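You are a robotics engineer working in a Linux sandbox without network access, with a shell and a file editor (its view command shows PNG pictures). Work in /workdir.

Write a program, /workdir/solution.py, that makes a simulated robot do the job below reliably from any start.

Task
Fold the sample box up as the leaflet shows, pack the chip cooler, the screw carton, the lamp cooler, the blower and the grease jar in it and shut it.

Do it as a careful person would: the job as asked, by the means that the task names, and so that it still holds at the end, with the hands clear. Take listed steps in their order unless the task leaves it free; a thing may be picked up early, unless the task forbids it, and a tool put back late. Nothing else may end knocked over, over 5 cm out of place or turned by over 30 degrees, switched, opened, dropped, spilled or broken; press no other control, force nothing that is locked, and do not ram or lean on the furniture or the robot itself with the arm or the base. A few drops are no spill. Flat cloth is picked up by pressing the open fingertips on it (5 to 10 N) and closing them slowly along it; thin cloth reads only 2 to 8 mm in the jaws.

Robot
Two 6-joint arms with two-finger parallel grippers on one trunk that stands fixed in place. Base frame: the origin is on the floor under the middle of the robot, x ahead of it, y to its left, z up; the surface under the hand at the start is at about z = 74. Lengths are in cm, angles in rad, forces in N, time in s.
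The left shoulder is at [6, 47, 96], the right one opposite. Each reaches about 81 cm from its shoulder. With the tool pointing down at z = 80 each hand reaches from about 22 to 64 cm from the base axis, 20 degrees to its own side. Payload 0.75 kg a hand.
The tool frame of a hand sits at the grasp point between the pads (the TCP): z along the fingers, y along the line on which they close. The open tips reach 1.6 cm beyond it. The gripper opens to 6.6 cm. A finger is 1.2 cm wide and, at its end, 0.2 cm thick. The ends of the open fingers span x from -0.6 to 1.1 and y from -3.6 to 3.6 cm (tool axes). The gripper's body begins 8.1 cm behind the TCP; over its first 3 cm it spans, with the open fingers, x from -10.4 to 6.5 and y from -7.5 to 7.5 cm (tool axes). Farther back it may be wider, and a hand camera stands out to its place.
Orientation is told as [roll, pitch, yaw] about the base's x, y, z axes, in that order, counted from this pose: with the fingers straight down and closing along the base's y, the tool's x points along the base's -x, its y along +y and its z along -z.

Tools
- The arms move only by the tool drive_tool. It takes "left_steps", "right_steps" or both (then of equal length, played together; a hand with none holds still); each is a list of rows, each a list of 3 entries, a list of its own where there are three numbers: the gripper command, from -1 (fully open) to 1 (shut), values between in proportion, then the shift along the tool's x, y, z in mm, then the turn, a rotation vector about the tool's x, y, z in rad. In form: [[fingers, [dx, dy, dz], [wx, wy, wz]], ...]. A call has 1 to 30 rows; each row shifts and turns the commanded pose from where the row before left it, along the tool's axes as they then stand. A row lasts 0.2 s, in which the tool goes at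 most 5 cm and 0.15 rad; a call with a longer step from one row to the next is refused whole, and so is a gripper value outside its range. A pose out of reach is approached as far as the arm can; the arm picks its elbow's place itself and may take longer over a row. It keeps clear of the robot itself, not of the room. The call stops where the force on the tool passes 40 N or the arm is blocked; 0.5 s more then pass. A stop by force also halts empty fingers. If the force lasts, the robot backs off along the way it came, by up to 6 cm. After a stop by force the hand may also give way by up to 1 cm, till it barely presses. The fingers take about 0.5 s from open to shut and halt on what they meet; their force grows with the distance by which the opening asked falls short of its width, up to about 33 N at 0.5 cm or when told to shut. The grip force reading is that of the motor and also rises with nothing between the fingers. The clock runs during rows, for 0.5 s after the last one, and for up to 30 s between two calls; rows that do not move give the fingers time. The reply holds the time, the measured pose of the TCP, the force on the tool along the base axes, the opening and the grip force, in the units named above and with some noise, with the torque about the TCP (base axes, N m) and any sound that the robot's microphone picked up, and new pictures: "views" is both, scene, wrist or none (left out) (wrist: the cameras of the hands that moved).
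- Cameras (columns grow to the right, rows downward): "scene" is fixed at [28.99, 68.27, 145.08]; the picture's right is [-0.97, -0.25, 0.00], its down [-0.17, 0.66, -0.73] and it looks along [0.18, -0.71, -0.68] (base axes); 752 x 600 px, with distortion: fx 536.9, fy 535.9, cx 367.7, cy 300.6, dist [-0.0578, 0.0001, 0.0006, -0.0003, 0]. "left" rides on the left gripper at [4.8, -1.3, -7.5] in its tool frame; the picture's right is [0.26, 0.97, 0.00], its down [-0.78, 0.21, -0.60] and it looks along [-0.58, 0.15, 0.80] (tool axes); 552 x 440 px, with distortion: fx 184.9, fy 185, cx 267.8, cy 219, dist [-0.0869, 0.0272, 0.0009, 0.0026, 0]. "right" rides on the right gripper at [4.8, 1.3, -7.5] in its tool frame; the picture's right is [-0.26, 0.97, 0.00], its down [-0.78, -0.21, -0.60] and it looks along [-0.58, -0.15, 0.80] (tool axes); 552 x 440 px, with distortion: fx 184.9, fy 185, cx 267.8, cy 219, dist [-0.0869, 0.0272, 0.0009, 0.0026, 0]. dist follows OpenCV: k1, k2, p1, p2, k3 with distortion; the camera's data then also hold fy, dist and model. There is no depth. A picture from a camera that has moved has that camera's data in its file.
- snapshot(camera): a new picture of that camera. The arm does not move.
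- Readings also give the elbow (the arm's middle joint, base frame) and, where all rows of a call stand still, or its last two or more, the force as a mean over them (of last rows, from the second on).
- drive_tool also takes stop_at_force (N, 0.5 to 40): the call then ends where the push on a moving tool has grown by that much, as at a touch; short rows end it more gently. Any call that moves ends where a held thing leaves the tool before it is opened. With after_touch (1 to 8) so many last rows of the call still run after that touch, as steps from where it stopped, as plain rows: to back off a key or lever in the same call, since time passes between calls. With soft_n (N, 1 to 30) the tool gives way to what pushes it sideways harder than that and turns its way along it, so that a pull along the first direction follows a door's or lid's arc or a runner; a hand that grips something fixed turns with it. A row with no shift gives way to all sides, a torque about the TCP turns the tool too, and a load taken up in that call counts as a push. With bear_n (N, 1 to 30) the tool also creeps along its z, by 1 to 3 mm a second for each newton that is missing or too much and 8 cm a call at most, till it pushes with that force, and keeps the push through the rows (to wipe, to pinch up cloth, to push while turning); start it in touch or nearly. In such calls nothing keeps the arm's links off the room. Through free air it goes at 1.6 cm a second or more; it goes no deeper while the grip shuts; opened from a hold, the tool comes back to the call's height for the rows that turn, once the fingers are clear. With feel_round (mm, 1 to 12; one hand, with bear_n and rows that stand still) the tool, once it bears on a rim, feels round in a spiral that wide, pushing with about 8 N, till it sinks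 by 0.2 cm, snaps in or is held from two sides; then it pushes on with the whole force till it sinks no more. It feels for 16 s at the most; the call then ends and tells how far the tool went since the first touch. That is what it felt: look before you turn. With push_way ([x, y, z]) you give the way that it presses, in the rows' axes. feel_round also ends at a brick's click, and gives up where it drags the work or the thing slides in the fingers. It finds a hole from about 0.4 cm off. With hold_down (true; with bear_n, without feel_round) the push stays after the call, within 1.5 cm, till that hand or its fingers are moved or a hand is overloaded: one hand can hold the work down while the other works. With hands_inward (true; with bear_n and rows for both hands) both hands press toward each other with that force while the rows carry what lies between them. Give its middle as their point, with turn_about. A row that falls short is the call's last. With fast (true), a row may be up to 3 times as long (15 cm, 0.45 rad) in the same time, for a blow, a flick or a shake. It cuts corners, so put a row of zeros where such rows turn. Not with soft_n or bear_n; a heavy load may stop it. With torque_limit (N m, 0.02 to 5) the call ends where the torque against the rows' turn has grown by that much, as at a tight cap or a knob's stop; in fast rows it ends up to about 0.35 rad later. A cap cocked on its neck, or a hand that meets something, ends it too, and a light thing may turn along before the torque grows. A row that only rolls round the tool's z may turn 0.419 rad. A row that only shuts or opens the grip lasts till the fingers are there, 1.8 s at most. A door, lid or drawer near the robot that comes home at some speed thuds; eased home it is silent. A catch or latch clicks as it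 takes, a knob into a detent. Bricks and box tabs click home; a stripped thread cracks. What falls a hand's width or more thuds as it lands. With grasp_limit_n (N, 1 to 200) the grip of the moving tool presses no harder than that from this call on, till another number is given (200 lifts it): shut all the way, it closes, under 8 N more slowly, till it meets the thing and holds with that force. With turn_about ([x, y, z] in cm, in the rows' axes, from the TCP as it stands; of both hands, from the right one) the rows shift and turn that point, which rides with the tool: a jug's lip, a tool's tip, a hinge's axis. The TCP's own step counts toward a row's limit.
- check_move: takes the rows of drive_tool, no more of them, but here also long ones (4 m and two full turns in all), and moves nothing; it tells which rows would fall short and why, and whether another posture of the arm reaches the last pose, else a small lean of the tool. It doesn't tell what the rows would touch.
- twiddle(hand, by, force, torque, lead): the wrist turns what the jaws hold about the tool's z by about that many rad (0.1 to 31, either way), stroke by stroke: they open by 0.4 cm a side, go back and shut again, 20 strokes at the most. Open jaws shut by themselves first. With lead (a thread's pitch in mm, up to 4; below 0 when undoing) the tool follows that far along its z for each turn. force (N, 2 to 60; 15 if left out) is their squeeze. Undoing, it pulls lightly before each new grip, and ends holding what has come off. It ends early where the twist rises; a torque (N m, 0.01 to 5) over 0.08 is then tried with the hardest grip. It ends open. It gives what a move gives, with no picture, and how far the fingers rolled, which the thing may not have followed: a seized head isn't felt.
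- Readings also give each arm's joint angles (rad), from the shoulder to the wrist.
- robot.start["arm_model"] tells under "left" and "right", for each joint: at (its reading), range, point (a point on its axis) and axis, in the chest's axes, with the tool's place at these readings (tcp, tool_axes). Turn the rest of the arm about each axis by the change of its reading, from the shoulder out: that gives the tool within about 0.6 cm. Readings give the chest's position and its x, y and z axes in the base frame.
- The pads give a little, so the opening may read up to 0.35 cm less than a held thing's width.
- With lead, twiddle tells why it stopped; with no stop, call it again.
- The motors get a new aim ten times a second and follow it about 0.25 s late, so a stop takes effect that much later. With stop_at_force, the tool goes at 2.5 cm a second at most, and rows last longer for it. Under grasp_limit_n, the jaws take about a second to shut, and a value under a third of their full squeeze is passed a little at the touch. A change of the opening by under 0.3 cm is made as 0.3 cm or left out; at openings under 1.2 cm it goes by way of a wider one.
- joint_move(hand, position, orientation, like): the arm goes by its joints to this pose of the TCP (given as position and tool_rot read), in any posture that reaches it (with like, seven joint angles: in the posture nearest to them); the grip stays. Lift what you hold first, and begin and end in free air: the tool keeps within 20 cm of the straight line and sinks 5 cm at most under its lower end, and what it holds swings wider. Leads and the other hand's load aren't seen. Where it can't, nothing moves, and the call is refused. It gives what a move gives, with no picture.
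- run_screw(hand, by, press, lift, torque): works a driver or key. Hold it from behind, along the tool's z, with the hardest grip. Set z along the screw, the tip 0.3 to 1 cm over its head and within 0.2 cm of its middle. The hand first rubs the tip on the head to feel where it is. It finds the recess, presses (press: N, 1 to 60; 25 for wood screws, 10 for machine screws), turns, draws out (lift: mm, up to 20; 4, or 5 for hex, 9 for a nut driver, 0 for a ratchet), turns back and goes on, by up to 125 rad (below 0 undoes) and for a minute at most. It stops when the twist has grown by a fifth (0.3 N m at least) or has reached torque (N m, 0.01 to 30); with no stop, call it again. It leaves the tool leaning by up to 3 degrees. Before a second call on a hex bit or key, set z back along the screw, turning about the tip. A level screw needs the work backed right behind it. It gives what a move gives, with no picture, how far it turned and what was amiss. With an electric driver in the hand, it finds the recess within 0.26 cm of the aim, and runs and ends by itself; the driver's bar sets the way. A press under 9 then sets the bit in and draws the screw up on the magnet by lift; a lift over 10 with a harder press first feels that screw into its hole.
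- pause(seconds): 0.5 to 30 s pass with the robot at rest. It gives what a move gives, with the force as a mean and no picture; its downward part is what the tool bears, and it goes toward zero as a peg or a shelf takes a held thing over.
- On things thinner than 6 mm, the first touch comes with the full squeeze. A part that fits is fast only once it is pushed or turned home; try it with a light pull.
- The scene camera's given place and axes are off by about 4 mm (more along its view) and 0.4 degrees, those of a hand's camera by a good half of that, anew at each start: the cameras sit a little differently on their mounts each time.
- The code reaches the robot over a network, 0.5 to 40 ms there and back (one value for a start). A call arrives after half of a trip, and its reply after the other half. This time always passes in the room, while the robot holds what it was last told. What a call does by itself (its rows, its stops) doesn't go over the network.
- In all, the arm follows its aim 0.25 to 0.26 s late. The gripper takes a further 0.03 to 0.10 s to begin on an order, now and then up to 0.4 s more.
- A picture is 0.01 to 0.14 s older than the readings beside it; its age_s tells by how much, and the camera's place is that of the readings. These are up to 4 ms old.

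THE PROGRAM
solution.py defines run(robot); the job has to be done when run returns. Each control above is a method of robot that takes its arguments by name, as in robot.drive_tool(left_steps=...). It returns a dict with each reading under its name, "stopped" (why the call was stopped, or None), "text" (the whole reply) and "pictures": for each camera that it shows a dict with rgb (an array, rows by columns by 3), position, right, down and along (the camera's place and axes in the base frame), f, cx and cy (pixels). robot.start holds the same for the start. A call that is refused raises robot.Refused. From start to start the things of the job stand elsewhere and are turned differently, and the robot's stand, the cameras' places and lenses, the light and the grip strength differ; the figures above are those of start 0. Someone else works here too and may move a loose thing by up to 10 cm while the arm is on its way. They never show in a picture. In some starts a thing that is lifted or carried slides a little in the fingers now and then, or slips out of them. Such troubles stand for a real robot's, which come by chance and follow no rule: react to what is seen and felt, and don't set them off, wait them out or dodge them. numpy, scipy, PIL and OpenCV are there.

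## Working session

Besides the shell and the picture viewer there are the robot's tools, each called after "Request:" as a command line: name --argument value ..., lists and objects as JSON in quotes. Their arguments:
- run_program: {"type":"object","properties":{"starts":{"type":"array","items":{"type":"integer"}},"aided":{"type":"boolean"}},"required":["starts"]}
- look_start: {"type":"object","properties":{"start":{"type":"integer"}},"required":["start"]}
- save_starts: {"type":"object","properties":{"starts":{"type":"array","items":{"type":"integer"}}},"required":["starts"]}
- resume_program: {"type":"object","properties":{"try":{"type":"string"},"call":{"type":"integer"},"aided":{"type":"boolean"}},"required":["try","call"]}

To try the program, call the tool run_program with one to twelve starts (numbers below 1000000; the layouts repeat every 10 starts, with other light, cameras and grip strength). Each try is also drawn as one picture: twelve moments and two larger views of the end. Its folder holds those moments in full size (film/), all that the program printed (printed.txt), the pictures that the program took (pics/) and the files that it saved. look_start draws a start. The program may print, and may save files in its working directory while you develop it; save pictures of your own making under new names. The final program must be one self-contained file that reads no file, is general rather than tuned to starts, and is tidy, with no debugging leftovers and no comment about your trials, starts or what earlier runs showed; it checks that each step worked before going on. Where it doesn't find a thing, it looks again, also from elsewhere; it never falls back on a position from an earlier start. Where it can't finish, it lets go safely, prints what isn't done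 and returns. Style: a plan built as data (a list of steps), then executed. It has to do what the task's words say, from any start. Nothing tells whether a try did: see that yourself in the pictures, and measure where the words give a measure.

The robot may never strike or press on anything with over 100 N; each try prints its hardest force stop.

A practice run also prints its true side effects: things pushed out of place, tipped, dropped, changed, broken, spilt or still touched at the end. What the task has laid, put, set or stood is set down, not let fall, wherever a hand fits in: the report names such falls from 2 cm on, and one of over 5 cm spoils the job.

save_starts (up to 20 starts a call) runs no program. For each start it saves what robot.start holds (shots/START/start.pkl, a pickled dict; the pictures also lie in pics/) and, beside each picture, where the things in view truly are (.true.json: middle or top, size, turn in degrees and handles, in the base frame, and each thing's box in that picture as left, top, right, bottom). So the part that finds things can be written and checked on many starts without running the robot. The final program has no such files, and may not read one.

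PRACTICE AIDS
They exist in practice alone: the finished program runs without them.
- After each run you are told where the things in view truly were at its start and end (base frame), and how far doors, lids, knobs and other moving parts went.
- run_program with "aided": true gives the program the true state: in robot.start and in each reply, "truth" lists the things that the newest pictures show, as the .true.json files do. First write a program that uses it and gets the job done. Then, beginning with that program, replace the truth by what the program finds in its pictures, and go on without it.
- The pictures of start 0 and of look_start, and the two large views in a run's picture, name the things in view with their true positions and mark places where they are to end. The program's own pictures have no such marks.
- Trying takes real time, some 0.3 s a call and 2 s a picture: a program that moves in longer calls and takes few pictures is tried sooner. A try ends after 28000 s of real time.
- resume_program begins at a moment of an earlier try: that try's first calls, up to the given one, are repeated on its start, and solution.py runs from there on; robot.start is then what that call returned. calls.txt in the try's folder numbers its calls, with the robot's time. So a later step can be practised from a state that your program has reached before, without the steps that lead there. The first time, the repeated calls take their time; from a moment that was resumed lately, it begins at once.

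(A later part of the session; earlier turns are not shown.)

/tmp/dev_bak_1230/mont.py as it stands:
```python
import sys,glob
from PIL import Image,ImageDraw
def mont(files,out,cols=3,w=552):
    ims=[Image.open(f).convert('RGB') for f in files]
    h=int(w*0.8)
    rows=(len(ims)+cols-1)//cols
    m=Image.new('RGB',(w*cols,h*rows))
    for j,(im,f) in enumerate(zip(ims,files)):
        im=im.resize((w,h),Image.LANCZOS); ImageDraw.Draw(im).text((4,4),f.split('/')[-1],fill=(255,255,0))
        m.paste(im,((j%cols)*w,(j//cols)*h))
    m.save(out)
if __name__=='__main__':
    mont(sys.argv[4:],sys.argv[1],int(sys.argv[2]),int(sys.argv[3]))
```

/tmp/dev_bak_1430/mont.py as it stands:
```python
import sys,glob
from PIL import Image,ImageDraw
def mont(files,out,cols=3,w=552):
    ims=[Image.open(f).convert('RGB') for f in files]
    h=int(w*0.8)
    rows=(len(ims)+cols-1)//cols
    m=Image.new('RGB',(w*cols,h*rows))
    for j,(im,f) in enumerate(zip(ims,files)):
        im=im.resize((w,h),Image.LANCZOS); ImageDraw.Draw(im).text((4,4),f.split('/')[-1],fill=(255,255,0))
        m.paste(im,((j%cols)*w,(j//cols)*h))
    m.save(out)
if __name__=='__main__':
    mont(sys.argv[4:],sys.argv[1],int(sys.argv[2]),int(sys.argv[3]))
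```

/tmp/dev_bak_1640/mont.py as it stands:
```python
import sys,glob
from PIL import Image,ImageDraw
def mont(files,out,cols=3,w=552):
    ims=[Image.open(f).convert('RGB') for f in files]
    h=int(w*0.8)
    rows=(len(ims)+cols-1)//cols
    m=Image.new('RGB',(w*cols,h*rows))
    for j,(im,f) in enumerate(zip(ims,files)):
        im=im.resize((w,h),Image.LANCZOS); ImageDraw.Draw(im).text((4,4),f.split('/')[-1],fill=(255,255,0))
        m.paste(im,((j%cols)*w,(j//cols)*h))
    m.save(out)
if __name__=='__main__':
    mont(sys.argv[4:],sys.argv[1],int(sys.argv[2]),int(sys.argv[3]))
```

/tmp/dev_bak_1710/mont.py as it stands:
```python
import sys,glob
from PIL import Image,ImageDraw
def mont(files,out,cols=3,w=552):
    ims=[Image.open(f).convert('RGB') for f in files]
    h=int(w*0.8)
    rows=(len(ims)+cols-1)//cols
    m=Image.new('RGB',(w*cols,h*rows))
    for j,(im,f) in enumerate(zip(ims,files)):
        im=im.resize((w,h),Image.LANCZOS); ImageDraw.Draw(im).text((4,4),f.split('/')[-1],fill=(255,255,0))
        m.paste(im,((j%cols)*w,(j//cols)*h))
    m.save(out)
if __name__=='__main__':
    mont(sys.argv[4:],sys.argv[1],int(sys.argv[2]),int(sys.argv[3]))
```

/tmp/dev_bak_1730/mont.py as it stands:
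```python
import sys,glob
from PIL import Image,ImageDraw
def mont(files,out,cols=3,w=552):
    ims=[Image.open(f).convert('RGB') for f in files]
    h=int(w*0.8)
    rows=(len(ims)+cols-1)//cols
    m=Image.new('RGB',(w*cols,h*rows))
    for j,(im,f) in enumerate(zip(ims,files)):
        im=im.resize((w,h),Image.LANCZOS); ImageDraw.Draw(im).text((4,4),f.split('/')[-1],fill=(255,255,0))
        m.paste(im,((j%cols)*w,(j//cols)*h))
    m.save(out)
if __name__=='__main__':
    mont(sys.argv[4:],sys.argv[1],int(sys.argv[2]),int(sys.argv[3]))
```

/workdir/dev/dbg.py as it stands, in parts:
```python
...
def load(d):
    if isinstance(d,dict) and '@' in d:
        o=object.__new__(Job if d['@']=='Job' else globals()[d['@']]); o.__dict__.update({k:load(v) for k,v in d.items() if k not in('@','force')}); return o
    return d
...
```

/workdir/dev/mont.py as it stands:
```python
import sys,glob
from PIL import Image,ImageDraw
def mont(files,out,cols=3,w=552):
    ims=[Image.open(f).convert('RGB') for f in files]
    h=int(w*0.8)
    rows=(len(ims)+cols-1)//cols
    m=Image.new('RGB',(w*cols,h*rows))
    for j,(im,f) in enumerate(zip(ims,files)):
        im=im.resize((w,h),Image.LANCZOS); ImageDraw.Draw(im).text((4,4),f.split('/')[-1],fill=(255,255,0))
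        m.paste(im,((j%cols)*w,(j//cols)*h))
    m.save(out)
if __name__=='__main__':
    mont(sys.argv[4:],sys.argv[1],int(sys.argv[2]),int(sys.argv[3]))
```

Request:
run_program --starts '[3170,45811,7212,90333,12004,5675,88886,31417,27188,60009]'

```text
start 3170: the program ran to its end; ended at 945 s after 488 calls; force stops 0; side effects: none; picture: runs/122_start3170/film.png
truly, at the start (base frame, cm): sample box middle [41.3, 3.5, 74.1], turned 4.0 degrees; chip cooler middle [34.8, -24.4, 75.2], turned -83.0 degrees; sample box inside top [41.3, 3.7, 74.3], turned 4.0 degrees; screw carton middle [39.9, -33.1, 75.1], turned -101.0 degrees; lamp cooler middle [47.6, -24.3, 75.2], turned -84.0 degrees; blower middle [55.8, -20.5, 75.0], turned -103.0 degrees; grease jar middle [53.2, -37.1, 75.4], turned -64.0 degrees; sample box left side middle [28.6, 2.6, 74.1], turned to 0.0 degrees (shut 90.0, open 0.0); sample box left back ear middle [27.9, 13.8, 74.1], turned to 0.0 degrees (shut 90.0, open 0.0); sample box left front ear middle [29.4, -8.6, 74.1], turned to -0.0 degrees (shut 90.0, open 0.0); sample box inner wall middle [42.5, -13.4, 74.1], turned to -0.0 degrees (shut 90.0, open 0.0); sample box back wall middle [40.6, 14.7, 74.1], turned to -0.0 degrees (shut 90.0, open 0.0); sample box front wall middle [42.1, -7.7, 74.1], turned to -0.0 degrees (shut 90.0, open 0.0); sample box wall top middle [42.3, -10.6, 74.1], turned to -0.0 degrees (shut 90.0, open 0.0); sample box left lid wing middle [28.2, 24.9, 74.1], turned to 0.0 degrees (shut 90.0, open 0.0); sample box lid middle [39.8, 25.4, 74.1], turned to 0.0 degrees (shut 90.0, open 0.0)
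truly, at the end (base frame, cm): sample box middle [41.5, -1.9, 74.1], turned 1.0 degrees; sample box inside top [41.5, -1.8, 74.3], turned 1.0 degrees; sample box wall top middle [41.7, -10.3, 79.3], turned to 79.5 degrees (shut 90.0, open 0.0); sample box front wall middle [41.7, -10.6, 76.7], turned to 89.5 degrees (shut 90.0, open 0.0); sample box inner wall middle [41.7, -9.9, 76.9], turned to 99.5 degrees (shut 90.0, open 0.0); sample box back wall middle [41.4, 6.7, 76.7], turned to 90.0 degrees (shut 90.0, open 0.0)
truly, parts that move: sample box left side turns from 90 (shut) to 0 (open) degrees: 0 at the start, 0 to 140.8 on the way, 89.5 at the end; sample box left back ear turns from 90 (shut) to 0 (open) degrees: 0 at the start, -10.1 to 168.5 on the way, 89.6 at the end; sample box left front ear turns from 90 (shut) to 0 (open) degrees: -0 at the start, -9.8 to 168.7 on the way, 89.6 at the end; sample box inner wall turns from 90 (shut) to 0 (open) degrees: -0 at the start, -0 to 124.1 on the way, 99.5 at the end; sample box back wall turns from 90 (shut) to 0 (open) degrees: -0 at the start, -1.4 to 90.5 on the way, 90 at the end; sample box front wall turns from 90 (shut) to 0 (open) degrees: -0 at the start, -0 to 90.6 on the way, 89.5 at the end; sample box wall top turns from 90 (shut) to 0 (open) degrees: -0 at the start, -0 to 81 on the way, 79.5 at the end; sample box left lid wing turns from 90 (shut) to 0 (open) degrees: 0 at the start, -0.2 to 160.2 on the way, 95.1 at the end
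The box is folded, packed and shut.

start 45811: the program ran to its end; ended at 933 s after 502 calls; force stops 0; side effects: none; picture: runs/122_start45811/film.png
truly, at the start (base frame, cm): sample box middle [42.0, 3.9, 74.1], turned 13.0 degrees; chip cooler middle [36.5, -21.9, 75.2], turned -65.0 degrees; sample box inside top [42.0, 4.0, 74.3], turned 13.0 degrees; screw carton middle [42.6, -34.2, 75.1], turned -107.0 degrees; lamp cooler middle [46.3, -25.4, 75.2], turned -98.0 degrees; blower middle [60.3, -19.6, 75.0], turned -125.0 degrees; grease jar middle [57.0, -35.9, 75.4], turned -105.0 degrees; sample box left side middle [29.6, 1.0, 74.1], turned to 0.0 degrees (shut 90.0, open 0.0); sample box left front ear middle [32.1, -9.9, 74.1], turned to -0.0 degrees (shut 90.0, open 0.0); sample box left back ear middle [27.1, 11.9, 74.1], turned to 0.0 degrees (shut 90.0, open 0.0); sample box front wall middle [44.5, -7.1, 74.1], turned to -0.0 degrees (shut 90.0, open 0.0); sample box back wall middle [39.5, 14.8, 74.1], turned to -0.0 degrees (shut 90.0, open 0.0); sample box wall top middle [45.2, -9.9, 74.1], turned to -0.0 degrees (shut 90.0, open 0.0); sample box inner wall middle [45.8, -12.6, 74.1], turned to -0.0 degrees (shut 90.0, open 0.0); sample box left lid wing middle [25.6, 23.0, 74.1], turned to 0.0 degrees (shut 90.0, open 0.0); sample box right side middle [54.4, 6.7, 74.1], turned to 0.0 degrees (shut 90.0, open 0.0)
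truly, at the end (base frame, cm): sample box middle [41.4, -1.8, 74.1], turned 0.0 degrees; sample box inside top [41.4, -1.6, 74.3], turned 0.0 degrees; sample box wall top middle [41.3, -10.2, 79.3], turned to 83.9 degrees (shut 90.0, open 0.0); sample box front wall middle [41.3, -10.5, 76.7], turned to 89.5 degrees (shut 90.0, open 0.0); sample box inner wall middle [41.3, -9.8, 76.8], turned to 95.2 degrees (shut 90.0, open 0.0); sample box back wall middle [41.4, 6.8, 76.7], turned to 89.8 degrees (shut 90.0, open 0.0)
truly, parts that move: sample box left side turns from 90 (shut) to 0 (open) degrees: 0 at the start, 0 to 140.1 on the way, 89.5 at the end; sample box left front ear turns from 90 (shut) to 0 (open) degrees: -0 at the start, -8.4 to 165.4 on the way, 89.6 at the end; sample box left back ear turns from 90 (shut) to 0 (open) degrees: 0 at the start, -8.6 to 165.3 on the way, 90 at the end; sample box front wall turns from 90 (shut) to 0 (open) degrees: -0 at the start, -0 to 90.6 on the way, 89.5 at the end; sample box back wall turns from 90 (shut) to 0 (open) degrees: -0 at the start, -1.8 to 90.5 on the way, 89.8 at the end; sample box wall top turns from 90 (shut) to 0 (open) degrees: -0 at the start, -0 to 85.9 on the way, 83.9 at the end; sample box inner wall turns from 90 (shut) to 0 (open) degrees: -0 at the start, -0 to 125.2 on the way, 95.2 at the end; sample box left lid wing turns from 90 (shut) to 0 (open) degrees: 0 at the start, -0.1 to 157 on the way, 93.6 at the end
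The box is folded, packed and shut.

start 7212: the program ran to its end; ended at 933 s after 503 calls; force stops 0; side effects: none; picture: runs/122_start7212/film.png
truly, at the start (base frame, cm): sample box middle [45.5, 3.9, 74.1], turned 0.0 degrees; chip cooler middle [34.9, -27.6, 75.2], turned -71.0 degrees; sample box inside top [45.5, 4.0, 74.3], turned 0.0 degrees; screw carton middle [46.1, -31.2, 75.1], turned -122.0 degrees; lamp cooler middle [48.9, -22.2, 75.2], turned -76.0 degrees; blower middle [59.6, -18.5, 75.0], turned -126.0 degrees; grease jar middle [57.7, -33.8, 75.4], turned -109.0 degrees; sample box left side middle [32.8, 3.9, 74.1], turned to 0.0 degrees (shut 90.0, open 0.0); sample box left back ear middle [32.9, 15.1, 74.1], turned to 0.0 degrees (shut 90.0, open 0.0); sample box left front ear middle [32.8, -7.4, 74.1], turned to -0.0 degrees (shut 90.0, open 0.0); sample box inner wall middle [45.5, -13.1, 74.1], turned to -0.0 degrees (shut 90.0, open 0.0); sample box back wall middle [45.6, 15.1, 74.1], turned to -0.0 degrees (shut 90.0, open 0.0); sample box front wall middle [45.5, -7.4, 74.1], turned to -0.0 degrees (shut 90.0, open 0.0); sample box wall top middle [45.5, -10.3, 74.1], turned to -0.0 degrees (shut 90.0, open 0.0); sample box left lid wing middle [33.9, 26.1, 74.1], turned to 0.0 degrees (shut 90.0, open 0.0); sample box right side middle [58.2, 3.8, 74.1], turned to 0.0 degrees (shut 90.0, open 0.0)
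truly, at the end (base frame, cm): sample box middle [41.0, -2.1, 74.1], turned 1.0 degrees; sample box inside top [41.0, -1.9, 74.3], turned 1.0 degrees; sample box wall top middle [41.1, -10.4, 79.3], turned to 84.3 degrees (shut 90.0, open 0.0); sample box front wall middle [41.1, -10.7, 76.7], turned to 89.5 degrees (shut 90.0, open 0.0); sample box inner wall middle [41.1, -10.0, 76.8], turned to 94.8 degrees (shut 90.0, open 0.0); sample box back wall middle [40.9, 6.6, 76.7], turned to 89.3 degrees (shut 90.0, open 0.0)
truly, parts that move: sample box left side turns from 90 (shut) to 0 (open) degrees: 0 at the start, 0 to 140.6 on the way, 89.6 at the end; sample box left back ear turns from 90 (shut) to 0 (open) degrees: 0 at the start, -9.6 to 166 on the way, 90 at the end; sample box left front ear turns from 90 (shut) to 0 (open) degrees: -0 at the start, -9.4 to 166.2 on the way, 89.6 at the end; sample box inner wall turns from 90 (shut) to 0 (open) degrees: -0 at the start, -0 to 125 on the way, 94.8 at the end; sample box back wall turns from 90 (shut) to 0 (open) degrees: -0 at the start, -1.7 to 90.5 on the way, 89.3 at the end; sample box front wall turns from 90 (shut) to 0 (open) degrees: -0 at the start, -0 to 90.6 on the way, 89.5 at the end; sample box wall top turns from 90 (shut) to 0 (open) degrees: -0 at the start, -0 to 86 on the way, 84.3 at the end; sample box left lid wing turns from 90 (shut) to 0 (open) degrees: 0 at the start, 0 to 160.2 on the way, 95.5 at the end
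The box is folded, packed and shut.

start 90333: the program ran to its end; ended at 944 s after 491 calls; force stops 0; side effects: none; picture: runs/122_start90333/film.png
truly, at the start (base frame, cm): sample box middle [43.2, 5.6, 74.1], turned 6.0 degrees; chip cooler middle [33.5, -22.9, 75.2], turned -62.0 degrees; sample box inside top [43.2, 5.8, 74.3], turned 6.0 degrees; screw carton middle [35.7, -34.8, 75.1], turned -73.0 degrees; lamp cooler middle [47.2, -22.1, 75.2], turned -85.0 degrees; blower middle [55.6, -20.0, 75.0], turned -75.0 degrees; grease jar middle [54.6, -37.5, 75.4], turned -120.0 degrees; sample box left side middle [30.6, 4.4, 74.1], turned to 0.0 degrees (shut 90.0, open 0.0); sample box left front ear middle [31.7, -6.8, 74.1], turned to -0.0 degrees (shut 90.0, open 0.0); sample box left back ear middle [29.5, 15.5, 74.1], turned to 0.0 degrees (shut 90.0, open 0.0); sample box front wall middle [44.3, -5.6, 74.1], turned to -0.0 degrees (shut 90.0, open 0.0); sample box back wall middle [42.1, 16.8, 74.1], turned to -0.0 degrees (shut 90.0, open 0.0); sample box wall top middle [44.6, -8.5, 74.1], turned to -0.0 degrees (shut 90.0, open 0.0); sample box inner wall middle [44.9, -11.3, 74.1], turned to -0.0 degrees (shut 90.0, open 0.0); sample box right side middle [55.9, 6.8, 74.1], turned to 0.0 degrees (shut 90.0, open 0.0); sample box left lid wing middle [29.4, 26.6, 74.1], turned to 0.0 degrees (shut 90.0, open 0.0)
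truly, at the end (base frame, cm): sample box middle [40.6, -1.5, 74.1], turned 2.0 degrees; sample box inside top [40.6, -1.3, 74.3], turned 2.0 degrees; sample box wall top middle [40.8, -9.9, 79.3], turned to 85.0 degrees (shut 90.0, open 0.0); sample box front wall middle [40.8, -10.2, 76.7], turned to 89.5 degrees (shut 90.0, open 0.0); sample box inner wall middle [40.8, -9.5, 76.8], turned to 94.2 degrees (shut 90.0, open 0.0); sample box back wall middle [40.4, 7.1, 76.7], turned to 90.0 degrees (shut 90.0, open 0.0)
truly, parts that move: sample box left side turns from 90 (shut) to 0 (open) degrees: 0 at the start, 0 to 140.6 on the way, 89.5 at the end; sample box left front ear turns from 90 (shut) to 0 (open) degrees: -0 at the start, -9.5 to 167.5 on the way, 89.6 at the end; sample box left back ear turns from 90 (shut) to 0 (open) degrees: 0 at the start, -9.7 to 164.5 on the way, 89.6 at the end; sample box front wall turns from 90 (shut) to 0 (open) degrees: -0 at the start, -0 to 90.6 on the way, 89.5 at the end; sample box back wall turns from 90 (shut) to 0 (open) degrees: -0 at the start, -1.8 to 90.5 on the way, 90 at the end; sample box wall top turns from 90 (shut) to 0 (open) degrees: -0 at the start, -0 to 86.7 on the way, 85 at the end; sample box inner wall turns from 90 (shut) to 0 (open) degrees: -0 at the start, -0 to 125.4 on the way, 94.2 at the end; sample box right side turns from 90 (shut) to 0 (open) degrees: 0 at the start, 0 to 143 on the way, 89.5 at the end
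The box is folded, packed and shut.

start 12004: the program ran to its end; ended at 914 s after 496 calls; force stops 0; side effects: none; picture: runs/122_start12004/film.png
truly, at the start (base frame, cm): sample box middle [41.3, 7.0, 74.1], turned -9.0 degrees; chip cooler middle [37.5, -23.6, 75.2], turned -95.0 degrees; sample box inside top [41.3, 7.2, 74.3], turned -9.0 degrees; screw carton middle [36.5, -35.3, 75.1], turned -85.0 degrees; lamp cooler middle [48.1, -20.3, 75.2], turned -67.0 degrees; blower middle [55.9, -26.2, 75.0], turned -68.0 degrees; grease jar middle [48.8, -33.4, 75.4], turned -93.0 degrees; sample box left front ear middle [27.0, -2.2, 74.1], turned to -0.0 degrees (shut 90.0, open 0.0); sample box left side middle [28.7, 8.9, 74.1], turned to 0.0 degrees (shut 90.0, open 0.0); sample box front wall middle [39.6, -4.1, 74.1], turned to -0.0 degrees (shut 90.0, open 0.0); sample box wall top middle [39.1, -7.0, 74.1], turned to -0.0 degrees (shut 90.0, open 0.0); sample box inner wall middle [38.7, -9.8, 74.1], turned to -0.0 degrees (shut 90.0, open 0.0); sample box left back ear middle [30.5, 20.0, 74.1], turned to 0.0 degrees (shut 90.0, open 0.0); sample box back wall middle [43.0, 18.1, 74.1], turned to -0.0 degrees (shut 90.0, open 0.0); sample box right front ear middle [52.1, -6.1, 74.1], turned to -0.0 degrees (shut 90.0, open 0.0); sample box right side middle [53.9, 5.0, 74.1], turned to 0.0 degrees (shut 90.0, open 0.0)
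truly, at the end (base frame, cm): sample box middle [40.9, -2.4, 74.1], turned 0.0 degrees; sample box inside top [40.9, -2.2, 74.3], turned 0.0 degrees; sample box wall top middle [40.9, -10.7, 79.3], turned to 77.9 degrees (shut 90.0, open 0.0); sample box front wall middle [40.9, -11.0, 76.7], turned to 89.6 degrees (shut 90.0, open 0.0); sample box inner wall middle [40.9, -10.3, 76.9], turned to 101.1 degrees (shut 90.0, open 0.0); sample box back wall middle [40.9, 6.3, 76.7], turned to 90.0 degrees (shut 90.0, open 0.0)
truly, parts that move: sample box left front ear turns from 90 (shut) to 0 (open) degrees: -0 at the start, -10.7 to 165.6 on the way, 89.6 at the end; sample box left side turns from 90 (shut) to 0 (open) degrees: 0 at the start, 0 to 141.2 on the way, 89.5 at the end; sample box front wall turns from 90 (shut) to 0 (open) degrees: -0 at the start, -0 to 90.6 on the way, 89.6 at the end; sample box wall top turns from 90 (shut) to 0 (open) degrees: -0 at the start, -0 to 79.4 on the way, 77.9 at the end; sample box inner wall turns from 90 (shut) to 0 (open) degrees: -0 at the start, -0 to 125 on the way, 101.1 at the end; sample box left back ear turns from 90 (shut) to 0 (open) degrees: 0 at the start, -10.9 to 166.4 on the way, 90 at the end; sample box back wall turns from 90 (shut) to 0 (open) degrees: -0 at the start, -1.4 to 90.5 on the way, 90 at the end; sample box right front ear turns from 90 (shut) to 0 (open) degrees: -0 at the start, -13.7 to 166.1 on the way, 89.6 at the end
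The box is folded, packed and shut.

start 5675: the program ran to its end; ended at 931 s after 505 calls; force stops 0; side effects: none; picture: runs/122_start5675/film.png
truly, at the start (base frame, cm): sample box middle [44.3, 5.5, 74.1], turned -1.0 degrees; chip cooler middle [40.8, -25.3, 75.2], turned -91.0 degrees; sample box inside top [44.3, 5.7, 74.3], turned -1.0 degrees; screw carton middle [49.3, -33.8, 75.1], turned -88.0 degrees; lamp cooler middle [49.5, -19.9, 75.2], turned -71.0 degrees; blower middle [60.0, -19.5, 75.0], turned -92.0 degrees; grease jar middle [48.3, -26.9, 75.4], turned -87.0 degrees; sample box inner wall middle [44.1, -11.5, 74.1], turned to -0.0 degrees (shut 90.0, open 0.0); sample box left side middle [31.6, 5.6, 74.1], turned to 0.0 degrees (shut 90.0, open 0.0); sample box wall top middle [44.2, -8.6, 74.1], turned to -0.0 degrees (shut 90.0, open 0.0); sample box left front ear middle [31.5, -5.6, 74.1], turned to -0.0 degrees (shut 90.0, open 0.0); sample box left back ear middle [31.8, 16.8, 74.1], turned to 0.0 degrees (shut 90.0, open 0.0); sample box front wall middle [44.2, -5.7, 74.1], turned to -0.0 degrees (shut 90.0, open 0.0); sample box back wall middle [44.5, 16.7, 74.1], turned to -0.0 degrees (shut 90.0, open 0.0); sample box right front ear middle [56.9, -5.9, 74.1], turned to -0.0 degrees (shut 90.0, open 0.0); sample box left lid wing middle [32.9, 27.9, 74.1], turned to 0.0 degrees (shut 90.0, open 0.0)
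truly, at the end (base frame, cm): sample box middle [40.9, -2.2, 74.1], turned 0.0 degrees; sample box inside top [40.9, -2.0, 74.3], turned 0.0 degrees; sample box wall top middle [40.9, -10.6, 79.3], turned to 82.2 degrees (shut 90.0, open 0.0); sample box front wall middle [41.0, -10.9, 76.7], turned to 89.5 degrees (shut 90.0, open 0.0); sample box inner wall middle [40.9, -10.2, 76.8], turned to 97.0 degrees (shut 90.0, open 0.0); sample box back wall middle [40.9, 6.5, 76.7], turned to 90.0 degrees (shut 90.0, open 0.0)
truly, parts that move: sample box inner wall turns from 90 (shut) to 0 (open) degrees: -0 at the start, -0 to 125.8 on the way, 97 at the end; sample box left side turns from 90 (shut) to 0 (open) degrees: 0 at the start, 0 to 140.7 on the way, 89.5 at the end; sample box wall top turns from 90 (shut) to 0 (open) degrees: -0 at the start, -0 to 83.5 on the way, 82.2 at the end; sample box left front ear turns from 90 (shut) to 0 (open) degrees: -0 at the start, -9.6 to 168.7 on the way, 89.6 at the end; sample box left back ear turns from 90 (shut) to 0 (open) degrees: 0 at the start, -9.8 to 169.3 on the way, 89.6 at the end; sample box front wall turns from 90 (shut) to 0 (open) degrees: -0 at the start, -0 to 90.6 on the way, 89.5 at the end; sample box back wall turns from 90 (shut) to 0 (open) degrees: -0 at the start, -1.7 to 90.5 on the way, 90 at the end; sample box right front ear turns from 90 (shut) to 0 (open) degrees: -0 at the start, -11.8 to 166.8 on the way, 89.6 at the end
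The box is folded, packed and shut.

start 88886: the program ran to its end; ended at 999 s after 534 calls; force stops 0; side effects: none; picture: runs/122_start88886/film.png
truly, at the start (base frame, cm): sample box middle [46.0, 6.7, 74.1], turned -11.0 degrees; chip cooler middle [38.1, -25.0, 75.2], turned -96.0 degrees; sample box inside top [46.1, 6.9, 74.3], turned -11.0 degrees; screw carton middle [50.5, -34.7, 75.1], turned -117.0 degrees; lamp cooler middle [48.2, -24.3, 75.2], turned -84.0 degrees; grease jar middle [57.6, -36.2, 75.4], turned -120.0 degrees; sample box left side middle [33.6, 9.2, 74.1], turned to 0.0 degrees (shut 90.0, open 0.0); sample box left front ear middle [31.4, -1.8, 74.1], turned to -0.0 degrees (shut 90.0, open 0.0); sample box left back ear middle [35.8, 20.2, 74.1], turned to 0.0 degrees (shut 90.0, open 0.0); sample box front wall middle [43.8, -4.3, 74.1], turned to -0.0 degrees (shut 90.0, open 0.0); sample box wall top middle [43.3, -7.1, 74.1], turned to -0.0 degrees (shut 90.0, open 0.0); sample box back wall middle [48.3, 17.7, 74.1], turned to -0.0 degrees (shut 90.0, open 0.0); sample box inner wall middle [42.7, -9.9, 74.1], turned to -0.0 degrees (shut 90.0, open 0.0); sample box right side middle [58.5, 4.2, 74.1], turned to 0.0 degrees (shut 90.0, open 0.0); sample box left lid wing middle [39.0, 30.8, 74.1], turned to 0.0 degrees (shut 90.0, open 0.0); sample box right front ear middle [56.3, -6.8, 74.1], turned to -0.0 degrees (shut 90.0, open 0.0)
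truly, at the end (base frame, cm): sample box middle [40.8, -1.7, 74.1], turned 1.0 degrees; sample box inside top [40.8, -1.6, 74.3], turned 1.0 degrees; sample box wall top middle [41.0, -10.1, 79.3], turned to 82.3 degrees (shut 90.0, open 0.0); sample box front wall middle [41.0, -10.4, 76.7], turned to 89.5 degrees (shut 90.0, open 0.0); sample box inner wall middle [41.0, -9.7, 76.8], turned to 96.9 degrees (shut 90.0, open 0.0); sample box back wall middle [40.7, 6.9, 76.7], turned to 89.7 degrees (shut 90.0, open 0.0)
truly, parts that move: sample box left side turns from 90 (shut) to 0 (open) degrees: 0 at the start, 0 to 140.6 on the way, 89.5 at the end; sample box left front ear turns from 90 (shut) to 0 (open) degrees: -0 at the start, -9.5 to 165.9 on the way, 89.6 at the end; sample box left back ear turns from 90 (shut) to 0 (open) degrees: 0 at the start, -9.7 to 165.1 on the way, 89.4 at the end; sample box front wall turns from 90 (shut) to 0 (open) degrees: -0 at the start, -0 to 90.6 on the way, 89.5 at the end; sample box wall top turns from 90 (shut) to 0 (open) degrees: -0 at the start, -0 to 83.8 on the way, 82.3 at the end; sample box back wall turns from 90 (shut) to 0 (open) degrees: -0 at the start, -2 to 90.1 on the way, 89.7 at the end; sample box inner wall turns from 90 (shut) to 0 (open) degrees: -0 at the start, -0 to 125.3 on the way, 96.9 at the end; sample box right side turns from 90 (shut) to 0 (open) degrees: 0 at the start, 0 to 142.9 on the way, 89.5 at the end
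The box is folded, packed and shut.

start 31417: the program ran to its end; ended at 945 s after 506 calls; force stops 0; side effects: none; picture: runs/122_start31417/film.png
truly, at the start (base frame, cm): sample box middle [47.7, 5.3, 74.1], turned -3.0 degrees; chip cooler middle [38.0, -20.7, 75.2], turned -107.0 degrees; sample box inside top [47.7, 5.5, 74.3], turned -3.0 degrees; screw carton middle [40.5, -32.7, 75.1], turned -101.0 degrees; lamp cooler middle [49.4, -21.7, 75.2], turned -74.0 degrees; blower middle [57.9, -20.9, 75.0], turned -125.0 degrees; grease jar middle [64.0, -30.4, 75.4], turned -112.0 degrees; sample box left side middle [35.0, 6.0, 74.1], turned to 0.0 degrees (shut 90.0, open 0.0); sample box left front ear middle [34.4, -5.2, 74.1], turned to -0.0 degrees (shut 90.0, open 0.0); sample box left back ear middle [35.6, 17.2, 74.1], turned to 0.0 degrees (shut 90.0, open 0.0); sample box front wall middle [47.1, -5.9, 74.1], turned to -0.0 degrees (shut 90.0, open 0.0); sample box back wall middle [48.3, 16.5, 74.1], turned to -0.0 degrees (shut 90.0, open 0.0); sample box wall top middle [46.9, -8.8, 74.1], turned to -0.0 degrees (shut 90.0, open 0.0); sample box inner wall middle [46.8, -11.6, 74.1], turned to -0.0 degrees (shut 90.0, open 0.0); sample box left lid wing middle [37.3, 28.2, 74.1], turned to 0.0 degrees (shut 90.0, open 0.0); sample box right side middle [60.4, 4.6, 74.1], turned to 0.0 degrees (shut 90.0, open 0.0)
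truly, at the end (base frame, cm): sample box middle [41.2, -2.0, 74.1], turned 1.0 degrees; sample box inside top [41.2, -1.8, 74.3], turned 1.0 degrees; sample box wall top middle [41.3, -10.3, 79.3], turned to 84.1 degrees (shut 90.0, open 0.0); sample box front wall middle [41.3, -10.7, 76.7], turned to 89.5 degrees (shut 90.0, open 0.0); sample box inner wall middle [41.3, -9.9, 76.8], turned to 95.0 degrees (shut 90.0, open 0.0); sample box back wall middle [41.1, 6.7, 76.7], turned to 89.8 degrees (shut 90.0, open 0.0)
truly, parts that move: sample box left side turns from 90 (shut) to 0 (open) degrees: 0 at the start, 0 to 140.7 on the way, 89.6 at the end; sample box left front ear turns from 90 (shut) to 0 (open) degrees: -0 at the start, -9.6 to 166.9 on the way, 89.6 at the end; sample box left back ear turns from 90 (shut) to 0 (open) degrees: 0 at the start, -9.8 to 165.7 on the way, 89.6 at the end; sample box front wall turns from 90 (shut) to 0 (open) degrees: -0 at the start, -0 to 90.6 on the way, 89.5 at the end; sample box back wall turns from 90 (shut) to 0 (open) degrees: -0 at the start, -1.8 to 90.5 on the way, 89.8 at the end; sample box wall top turns from 90 (shut) to 0 (open) degrees: -0 at the start, -0 to 85.9 on the way, 84.1 at the end; sample box inner wall turns from 90 (shut) to 0 (open) degrees: -0 at the start, -0 to 126.2 on the way, 95 at the end; sample box left lid wing turns from 90 (shut) to 0 (open) degrees: 0 at the start, -0.3 to 157.5 on the way, 93.9 at the end
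The box is folded, packed and shut.

start 27188: the program ran to its end; ended at 932 s after 499 calls; force stops 0; side effects: none; picture: runs/122_start27188/film.png
truly, at the start (base frame, cm): sample box middle [43.1, 4.1, 74.1], turned -23.0 degrees; chip cooler middle [35.2, -19.4, 75.2], turned -79.0 degrees; sample box inside top [43.1, 4.2, 74.3], turned -23.0 degrees; screw carton middle [37.5, -32.5, 75.1], turned -84.0 degrees; lamp cooler middle [45.8, -23.9, 75.2], turned -129.0 degrees; blower middle [62.5, -19.5, 75.0], turned -63.0 degrees; grease jar middle [51.0, -33.5, 75.4], turned -76.0 degrees; sample box left front ear middle [27.0, -1.3, 74.1], turned to -0.0 degrees (shut 90.0, open 0.0); sample box left side middle [31.4, 9.0, 74.1], turned to 0.0 degrees (shut 90.0, open 0.0); sample box inner wall middle [36.5, -11.5, 74.1], turned to -0.0 degrees (shut 90.0, open 0.0); sample box front wall middle [38.7, -6.3, 74.1], turned to -0.0 degrees (shut 90.0, open 0.0); sample box wall top middle [37.6, -8.9, 74.1], turned to -0.0 degrees (shut 90.0, open 0.0); sample box right front ear middle [50.4, -11.2, 74.1], turned to -0.0 degrees (shut 90.0, open 0.0); sample box left back ear middle [35.7, 19.3, 74.1], turned to 0.0 degrees (shut 90.0, open 0.0); sample box back wall middle [47.5, 14.4, 74.1], turned to -0.0 degrees (shut 90.0, open 0.0); sample box right side middle [54.8, -0.9, 74.1], turned to 0.0 degrees (shut 90.0, open 0.0)
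truly, at the end (base frame, cm): sample box middle [41.2, -1.8, 74.1], turned 0.0 degrees; sample box inside top [41.2, -1.6, 74.3], turned 0.0 degrees; sample box wall top middle [41.3, -10.2, 79.3], turned to 79.8 degrees (shut 90.0, open 0.0); sample box front wall middle [41.3, -10.5, 76.7], turned to 89.5 degrees (shut 90.0, open 0.0); sample box inner wall middle [41.3, -9.8, 76.9], turned to 99.3 degrees (shut 90.0, open 0.0); sample box back wall middle [41.1, 6.9, 76.7], turned to 88.0 degrees (shut 90.0, open 0.0)
truly, parts that move: sample box left front ear turns from 90 (shut) to 0 (open) degrees: -0 at the start, -10.7 to 166.2 on the way, 89.6 at the end; sample box left side turns from 90 (shut) to 0 (open) degrees: 0 at the start, 0 to 141.2 on the way, 89.6 at the end; sample box inner wall turns from 90 (shut) to 0 (open) degrees: -0 at the start, -0 to 125.3 on the way, 99.3 at the end; sample box front wall turns from 90 (shut) to 0 (open) degrees: -0 at the start, -0 to 90.6 on the way, 89.5 at the end; sample box wall top turns from 90 (shut) to 0 (open) degrees: -0 at the start, -0 to 81.1 on the way, 79.8 at the end; sample box right front ear turns from 90 (shut) to 0 (open) degrees: -0 at the start, -4.2 to 167.6 on the way, 89.6 at the end; sample box left back ear turns from 90 (shut) to 0 (open) degrees: 0 at the start, -10.9 to 167.3 on the way, 90 at the end; sample box back wall turns from 90 (shut) to 0 (open) degrees: -0 at the start, -1.7 to 90.5 on the way, 88 at the end
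The box is folded, packed and shut.

start 60009: the program ran to its end; ended at 956 s after 519 calls; force stops 0; side effects: none; picture: runs/122_start60009/film.png
truly, at the start (base frame, cm): sample box middle [42.6, 2.2, 74.1], turned -15.0 degrees; chip cooler middle [37.8, -20.7, 75.2], turned -95.0 degrees; sample box inside top [42.7, 2.4, 74.3], turned -15.0 degrees; screw carton middle [33.6, -32.4, 75.1], turned -96.0 degrees; lamp cooler middle [48.7, -23.3, 75.2], turned -96.0 degrees; blower middle [58.6, -18.1, 75.0], turned -102.0 degrees; grease jar middle [48.9, -35.5, 75.4], turned -87.0 degrees; sample box left side middle [30.3, 5.5, 74.1], turned to 0.0 degrees (shut 90.0, open 0.0); sample box left front ear middle [27.4, -5.3, 74.1], turned to -0.0 degrees (shut 90.0, open 0.0); sample box left back ear middle [33.3, 16.3, 74.1], turned to 0.0 degrees (shut 90.0, open 0.0); sample box front wall middle [39.7, -8.6, 74.1], turned to -0.0 degrees (shut 90.0, open 0.0); sample box inner wall middle [38.2, -14.2, 74.1], turned to -0.0 degrees (shut 90.0, open 0.0); sample box wall top middle [38.9, -11.4, 74.1], turned to -0.0 degrees (shut 90.0, open 0.0); sample box back wall middle [45.6, 13.0, 74.1], turned to -0.0 degrees (shut 90.0, open 0.0); sample box left lid wing middle [37.2, 26.7, 74.1], turned to 0.0 degrees (shut 90.0, open 0.0); sample box right front ear middle [52.0, -12.0, 74.1], turned to -0.0 degrees (shut 90.0, open 0.0)
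truly, at the end (base frame, cm): sample box middle [41.1, -1.7, 74.1], turned 1.0 degrees; sample box inside top [41.1, -1.5, 74.3], turned 1.0 degrees; sample box wall top middle [41.3, -10.0, 79.3], turned to 82.2 degrees (shut 90.0, open 0.0); sample box front wall middle [41.3, -10.3, 76.7], turned to 89.5 degrees (shut 90.0, open 0.0); sample box inner wall middle [41.3, -9.6, 76.8], turned to 97.0 degrees (shut 90.0, open 0.0); sample box back wall middle [40.9, 7.0, 76.7], turned to 90.0 degrees (shut 90.0, open 0.0)
truly, parts that move: sample box left side turns from 90 (shut) to 0 (open) degrees: 0 at the start, 0 to 140.8 on the way, 89.5 at the end; sample box left front ear turns from 90 (shut) to 0 (open) degrees: -0 at the start, -10 to 166.7 on the way, 89.6 at the end; sample box left back ear turns from 90 (shut) to 0 (open) degrees: 0 at the start, -10.2 to 165.2 on the way, 89.6 at the end; sample box front wall turns from 90 (shut) to 0 (open) degrees: -0 at the start, -0 to 90.6 on the way, 89.5 at the end; sample box inner wall turns from 90 (shut) to 0 (open) degrees: -0 at the start, -0 to 124.7 on the way, 97 at the end; sample box wall top turns from 90 (shut) to 0 (open) degrees: -0 at the start, -0 to 83.8 on the way, 82.2 at the end; sample box back wall turns from 90 (shut) to 0 (open) degrees: -0 at the start, -1.8 to 90.5 on the way, 90 at the end; sample box left lid wing turns from 90 (shut) to 0 (open) degrees: 0 at the start, 0 to 159.4 on the way, 94.8 at the end
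The box is folded, packed and shut.
```

```bash
cd /workdir/dev; ./ver.py 122; cat sm | head -40; grep -lE "left the tool|moved" ../runs/*/printed.txt | wc -l;  grep -lE "left the tool" ../runs/*/printed.txt | tr '\n' ' '; echo; grep -l " moved" ../runs/*/printed.txt | tr '\n' ' '
```

```text
#!/usr/bin/env python3
"""sm RUN: one line a start: steps that were unusual, and the end state"""
import sys,glob,re
USUAL=dict(zip(range(23),[130,25,70,32,25,35,24,60,60,14,62,80,46,78,62,28,34,36,33,33,33,12,92]))
for d in sorted(glob.glob(f'/workdir/runs/{sys.argv[1]}*')):
    L=open(d+'/notes.txt').read().splitlines(); out=[]; steps=[(i,l) for i,l in enumerate(L) if ' == ' in l]
    for (i,l),(j,m) in zip(steps,steps[1:]+[(len(L),L[-1])]):
        k=int(l.split()[2]); st=sum(x.split()[1]=='STOP' for x in L[i:j] if 'left the tool' not in x)
        sb=sum('SETBACK' in x for x in L[i:j]); sl=sum('left the tool' in x for x in L[i:j])*(15<k<22 or k<4); mv=sum(x.split()[1]=='moved' for x in L[i:j]); t=int(m.split()[0])-int(l.split()[0])
        if st+sb+sl+mv or t>USUAL[k]: out.append(f"{k}:{t}"+'!'*st+'#'*sb+'~'*sl+'>'*mv)
    p=open(d+'/printed.txt').read().strip().splitlines(); e=L[-1]; g=re.findall(r'\[([^]]*)\]',e.split('|')[-1]); g=[[float(x) for x in a.split()] for a in g]
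    print(d.split('_')[-1],' '.join(out),'|',' '.join(re.findall(r'\b(?:K|L|nW|fW|T)-?\d+',e.split('|')[0])),'in',sum(abs(a[0])<9 and abs(a[1])<7 and a[2]<2 for a in g),p[-1][:90] if p else '')
1

../runs/065_start1/printed.txt 
```

View /tmp/m.png

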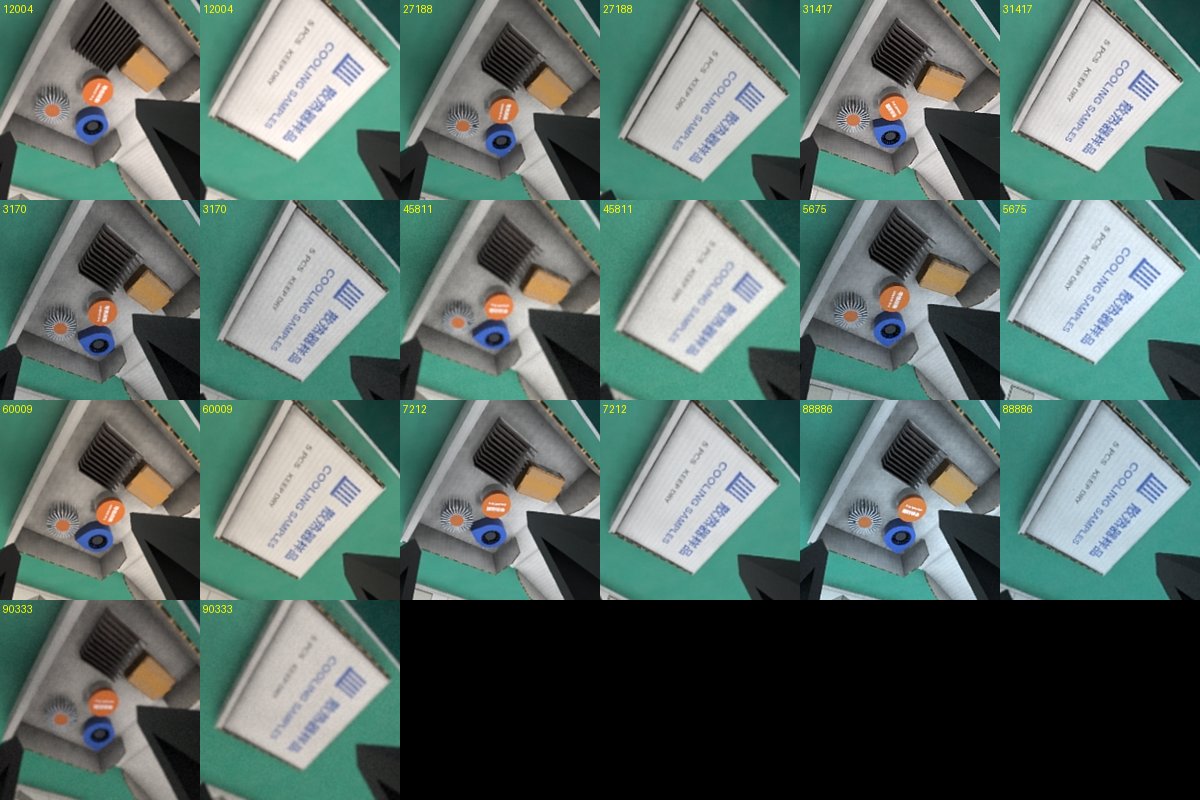

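```bash
cd /workdir/dev; for r in 109 110 113 119; do ./sm $r | grep -E '[!#~>]' | cut -c1-140; done; echo; ls ../runs/*/notes.txt | wc -l; echo slips in packing:; for f in ../runs/*/notes.txt; do awk -v f=$f '/ == /{k=$3} /left the tool/{ if (k>15 && k<22) print f, $0}' $f; done | cut -c1-200 | head; echo moved:; grep -E "^ *[0-9]+ moved" ../runs/*/notes.txt | cut -c1-200 | head -20; cmp ../solution.py /tmp/final_v1.py && echo same
```

```text
start10 4:45!# 5:45 | K89 L91 nW90 fW90 T94 in 1 
start16 2:80 11:95 16:42~ 17:38> | K88 L93 nW90 fW90 T90 in 1 
start19 2:140!# | K90 L91 nW90 fW90 T90 in 1 
start23 19:42>>>>> 21:31 | K88 L89 nW90 fW90 T73 in 1 
start30 16:38 21:122## | K88 L95 nW94 fW94 T85 in 5 
start32 2:79 11:96 16:30> | K89 L93 nW94 fW93 T87 in 5 
start35 2:130!# 16:80> | K90 L92 nW91 fW94 T88 in 5 
start37 2:81 16:44~ | K90 L93 nW92 fW94 T87 in 5 
start15 2:190!!!!#### |  in 0 FAILED 2 a hand was stopped on its way
start109 2:92 18:28> | K90 L93 nW96 fW93 T88 in 5 
start139 2:87 18:45~ | K90 L93 nW96 fW94 T88 in 5 
start142 2:79 16:35 19:26> | K88 L94 nW95 fW93 T86 in 5 

168
slips in packing:
../runs/100_start6/notes.txt 682 STOP stopped in row 7 (left hand): the held thing left the tool; the commanded pose is now the 
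../runs/101_start6/notes.txt 734 STOP drive_tool stopped in row 6 (right hand): the held thing left the tool; the comma [-2.  0. -1.] [-3. -1. -0.]
../runs/109_start16/notes.txt 754 STOP drive_tool stopped in row 5 (right hand): the held thing left the tool; the comma [-1. -0. -1.] [-3. -2. -1.]
../runs/110_start37/notes.txt 729 STOP drive_tool stopped in row 6 (right hand): the held thing left the tool; the comma [-1.  2. -0.] [-4. -4. -1.]
../runs/119_start139/notes.txt 800 STOP drive_tool stopped in row 6 (right hand): the held thing left the tool; the comma [-1.  1. -1.] [-3. -3. -1.]
moved:
../runs/076_start1/notes.txt:1201 moved [ 42.43488657 -34.32561344  74.          74.        ] [ 42.43784798 -34.11817605  74.          90.        ]
../runs/102_start2/notes.txt:804 moved [ 46.5483611  -31.20060842  74.          58.        ] [ 46.4842085  -31.65528173  74.          79.        ]
../runs/102_start2/notes.txt:835 moved None [ 49.25532369 -22.18589924  74.           0.        ]
../runs/102_start2/notes.txt:840 moved None [ 49.25532369 -22.18589924  74.           0.        ]
../runs/102_start2/notes.txt:846 moved None [ 49.24965113 -22.16830995  74.           0.        ]
../runs/102_start2/notes.txt:852 moved None [ 49.24965113 -22.16830995  74.           0.        ]
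../runs/102_start2/notes.txt:858 moved None [ 49.24965113 -22.16830995  74.           0.        ]
../runs/102_start2/notes.txt:863 moved None [ 49.24965113 -22.16830995  74.           0.        ]
../runs/102_start2/notes.txt:869 moved None [ 49.25532369 -22.18589924  74.           0.        ]
../runs/102_start2/notes.txt:874 moved None [ 49.21099759 -22.20349276  74.           0.        ]
../runs/102_start2/notes.txt:904 moved None [ 49.25532369 -22.18589924  74.           0.        ]
../runs/102_start2/notes.txt:910 moved None [ 49.24965113 -22.16830995  74.           0.        ]
../runs/102_start2/notes.txt:915 moved None [ 49.24965113 -22.16830995  74.           0.        ]
../runs/102_start2/notes.txt:921 moved None [ 49.25532369 -22.18589924  74.           0.        ]
../runs/102_start2/notes.txt:925 moved None [ 49.25532369 -22.18589924  74.           0.        ]
../runs/102_start2/notes.txt:930 moved None [ 49.24965113 -22.16830995  74.           0.        ]
../runs/102_start2/notes.txt:936 moved None [ 49.24965113 -22.16830995  74.           0.        ]
../runs/102_start2/notes.txt:942 moved None [ 49.34621528 -22.18620309  74.           0.        ]
../runs/102_start2/notes.txt:973 moved None [ 49.25532369 -22.18589924  74.           0.        ]
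../runs/102_start4/notes.txt:719 moved None [ 37.15004704 -35.55812968  74.          94.        ]
same
```

```bash
cd /workdir/dev; cat > /tmp/c.py <<'EOF'
import sys,glob,json,numpy as np
for d in sorted(glob.glob('/workdir/runs/12[12]_start*')):
    R=sorted(glob.glob(d+'/pics/*_right.json'),key=lambda f:int(f.split('/')[-1].split('_')[0])); J=[json.load(open(f)) for f in R]
    ok=[94<j['position'][2]<102 and np.dot(j['along'],J[-1]['along'])>0.985 and abs(j['position'][1]+9)<9 for j in J]
    i0=next(i for i in range(len(J)) if ok[i] and i>len(J)*0.45)
    s=''.join('L' if o else '.' for o in ok[i0:]); i1=i0+s.rindex('L')
    print(d.split('/')[-1],s[:s.rindex('L')+1],[R[i].split('/')[-1].split('_')[0] for i in range(i0,i1+1) if ok[i]] if s.count('L')!=7 or len(s[:s.rindex('L')+1])!=17 else '')
EOF
python3 /tmp/c.py
```

```text
121_start200 L...L..L..L..L..LL ['396', '413', '428', '443', '458', '473', '476']
121_start201 L..L.....L..L..L..LL ['401', '416', '437', '452', '467', '483', '486']
121_start202 L..L..L..L...L..LL ['407', '422', '437', '452', '469', '484', '487']
121_start203 L..L..L..L..L..LL 
121_start204 L..L..L.....L..L..LL ['406', '421', '436', '457', '472', '487', '490']
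121_start205 L....L..L..L..L..LL ['437', '456', '471', '486', '501', '517', '520']
121_start206 L......L..L..L..L..LL ['428', '451', '466', '481', '496', '511', '514']
121_start207 L..L..L..L..L..LL 
121_start208 L..L..L..L..L..LL 
121_start209 L..L..L..L..L..LL 
122_start12004 L..L..L..L..L..LL 
122_start27188 L..L..L..L..L..LL 
122_start31417 L..L..L..L..L..LL 
122_start3170 L..L..L..L..L..LL 
122_start45811 L..L....L..L..L..LL ['404', '419', '438', '453', '468', '483', '486']
122_start5675 L..L..L..L..L..LL 
122_start60009 L..L..L...L..L..LL ['422', '437', '452', '469', '484', '499', '502']
122_start7212 L..L..L..L..L..LL 
122_start88886 L..L..L..L..L..LL 
122_start90333 L..L..L..L..L..LL 
```

```bash
cd /workdir/dev; f() { for n in $(seq $2 $3); do ls ../runs/$1/pics/${n}_right.png 2>/dev/null; done; }; python3 mont.py /tmp/m.png 6 230 $(f 121_start206 429 450) $(f 121_start201 416 436) $(f 121_start204 436 456)
```

```text
(no output)
```

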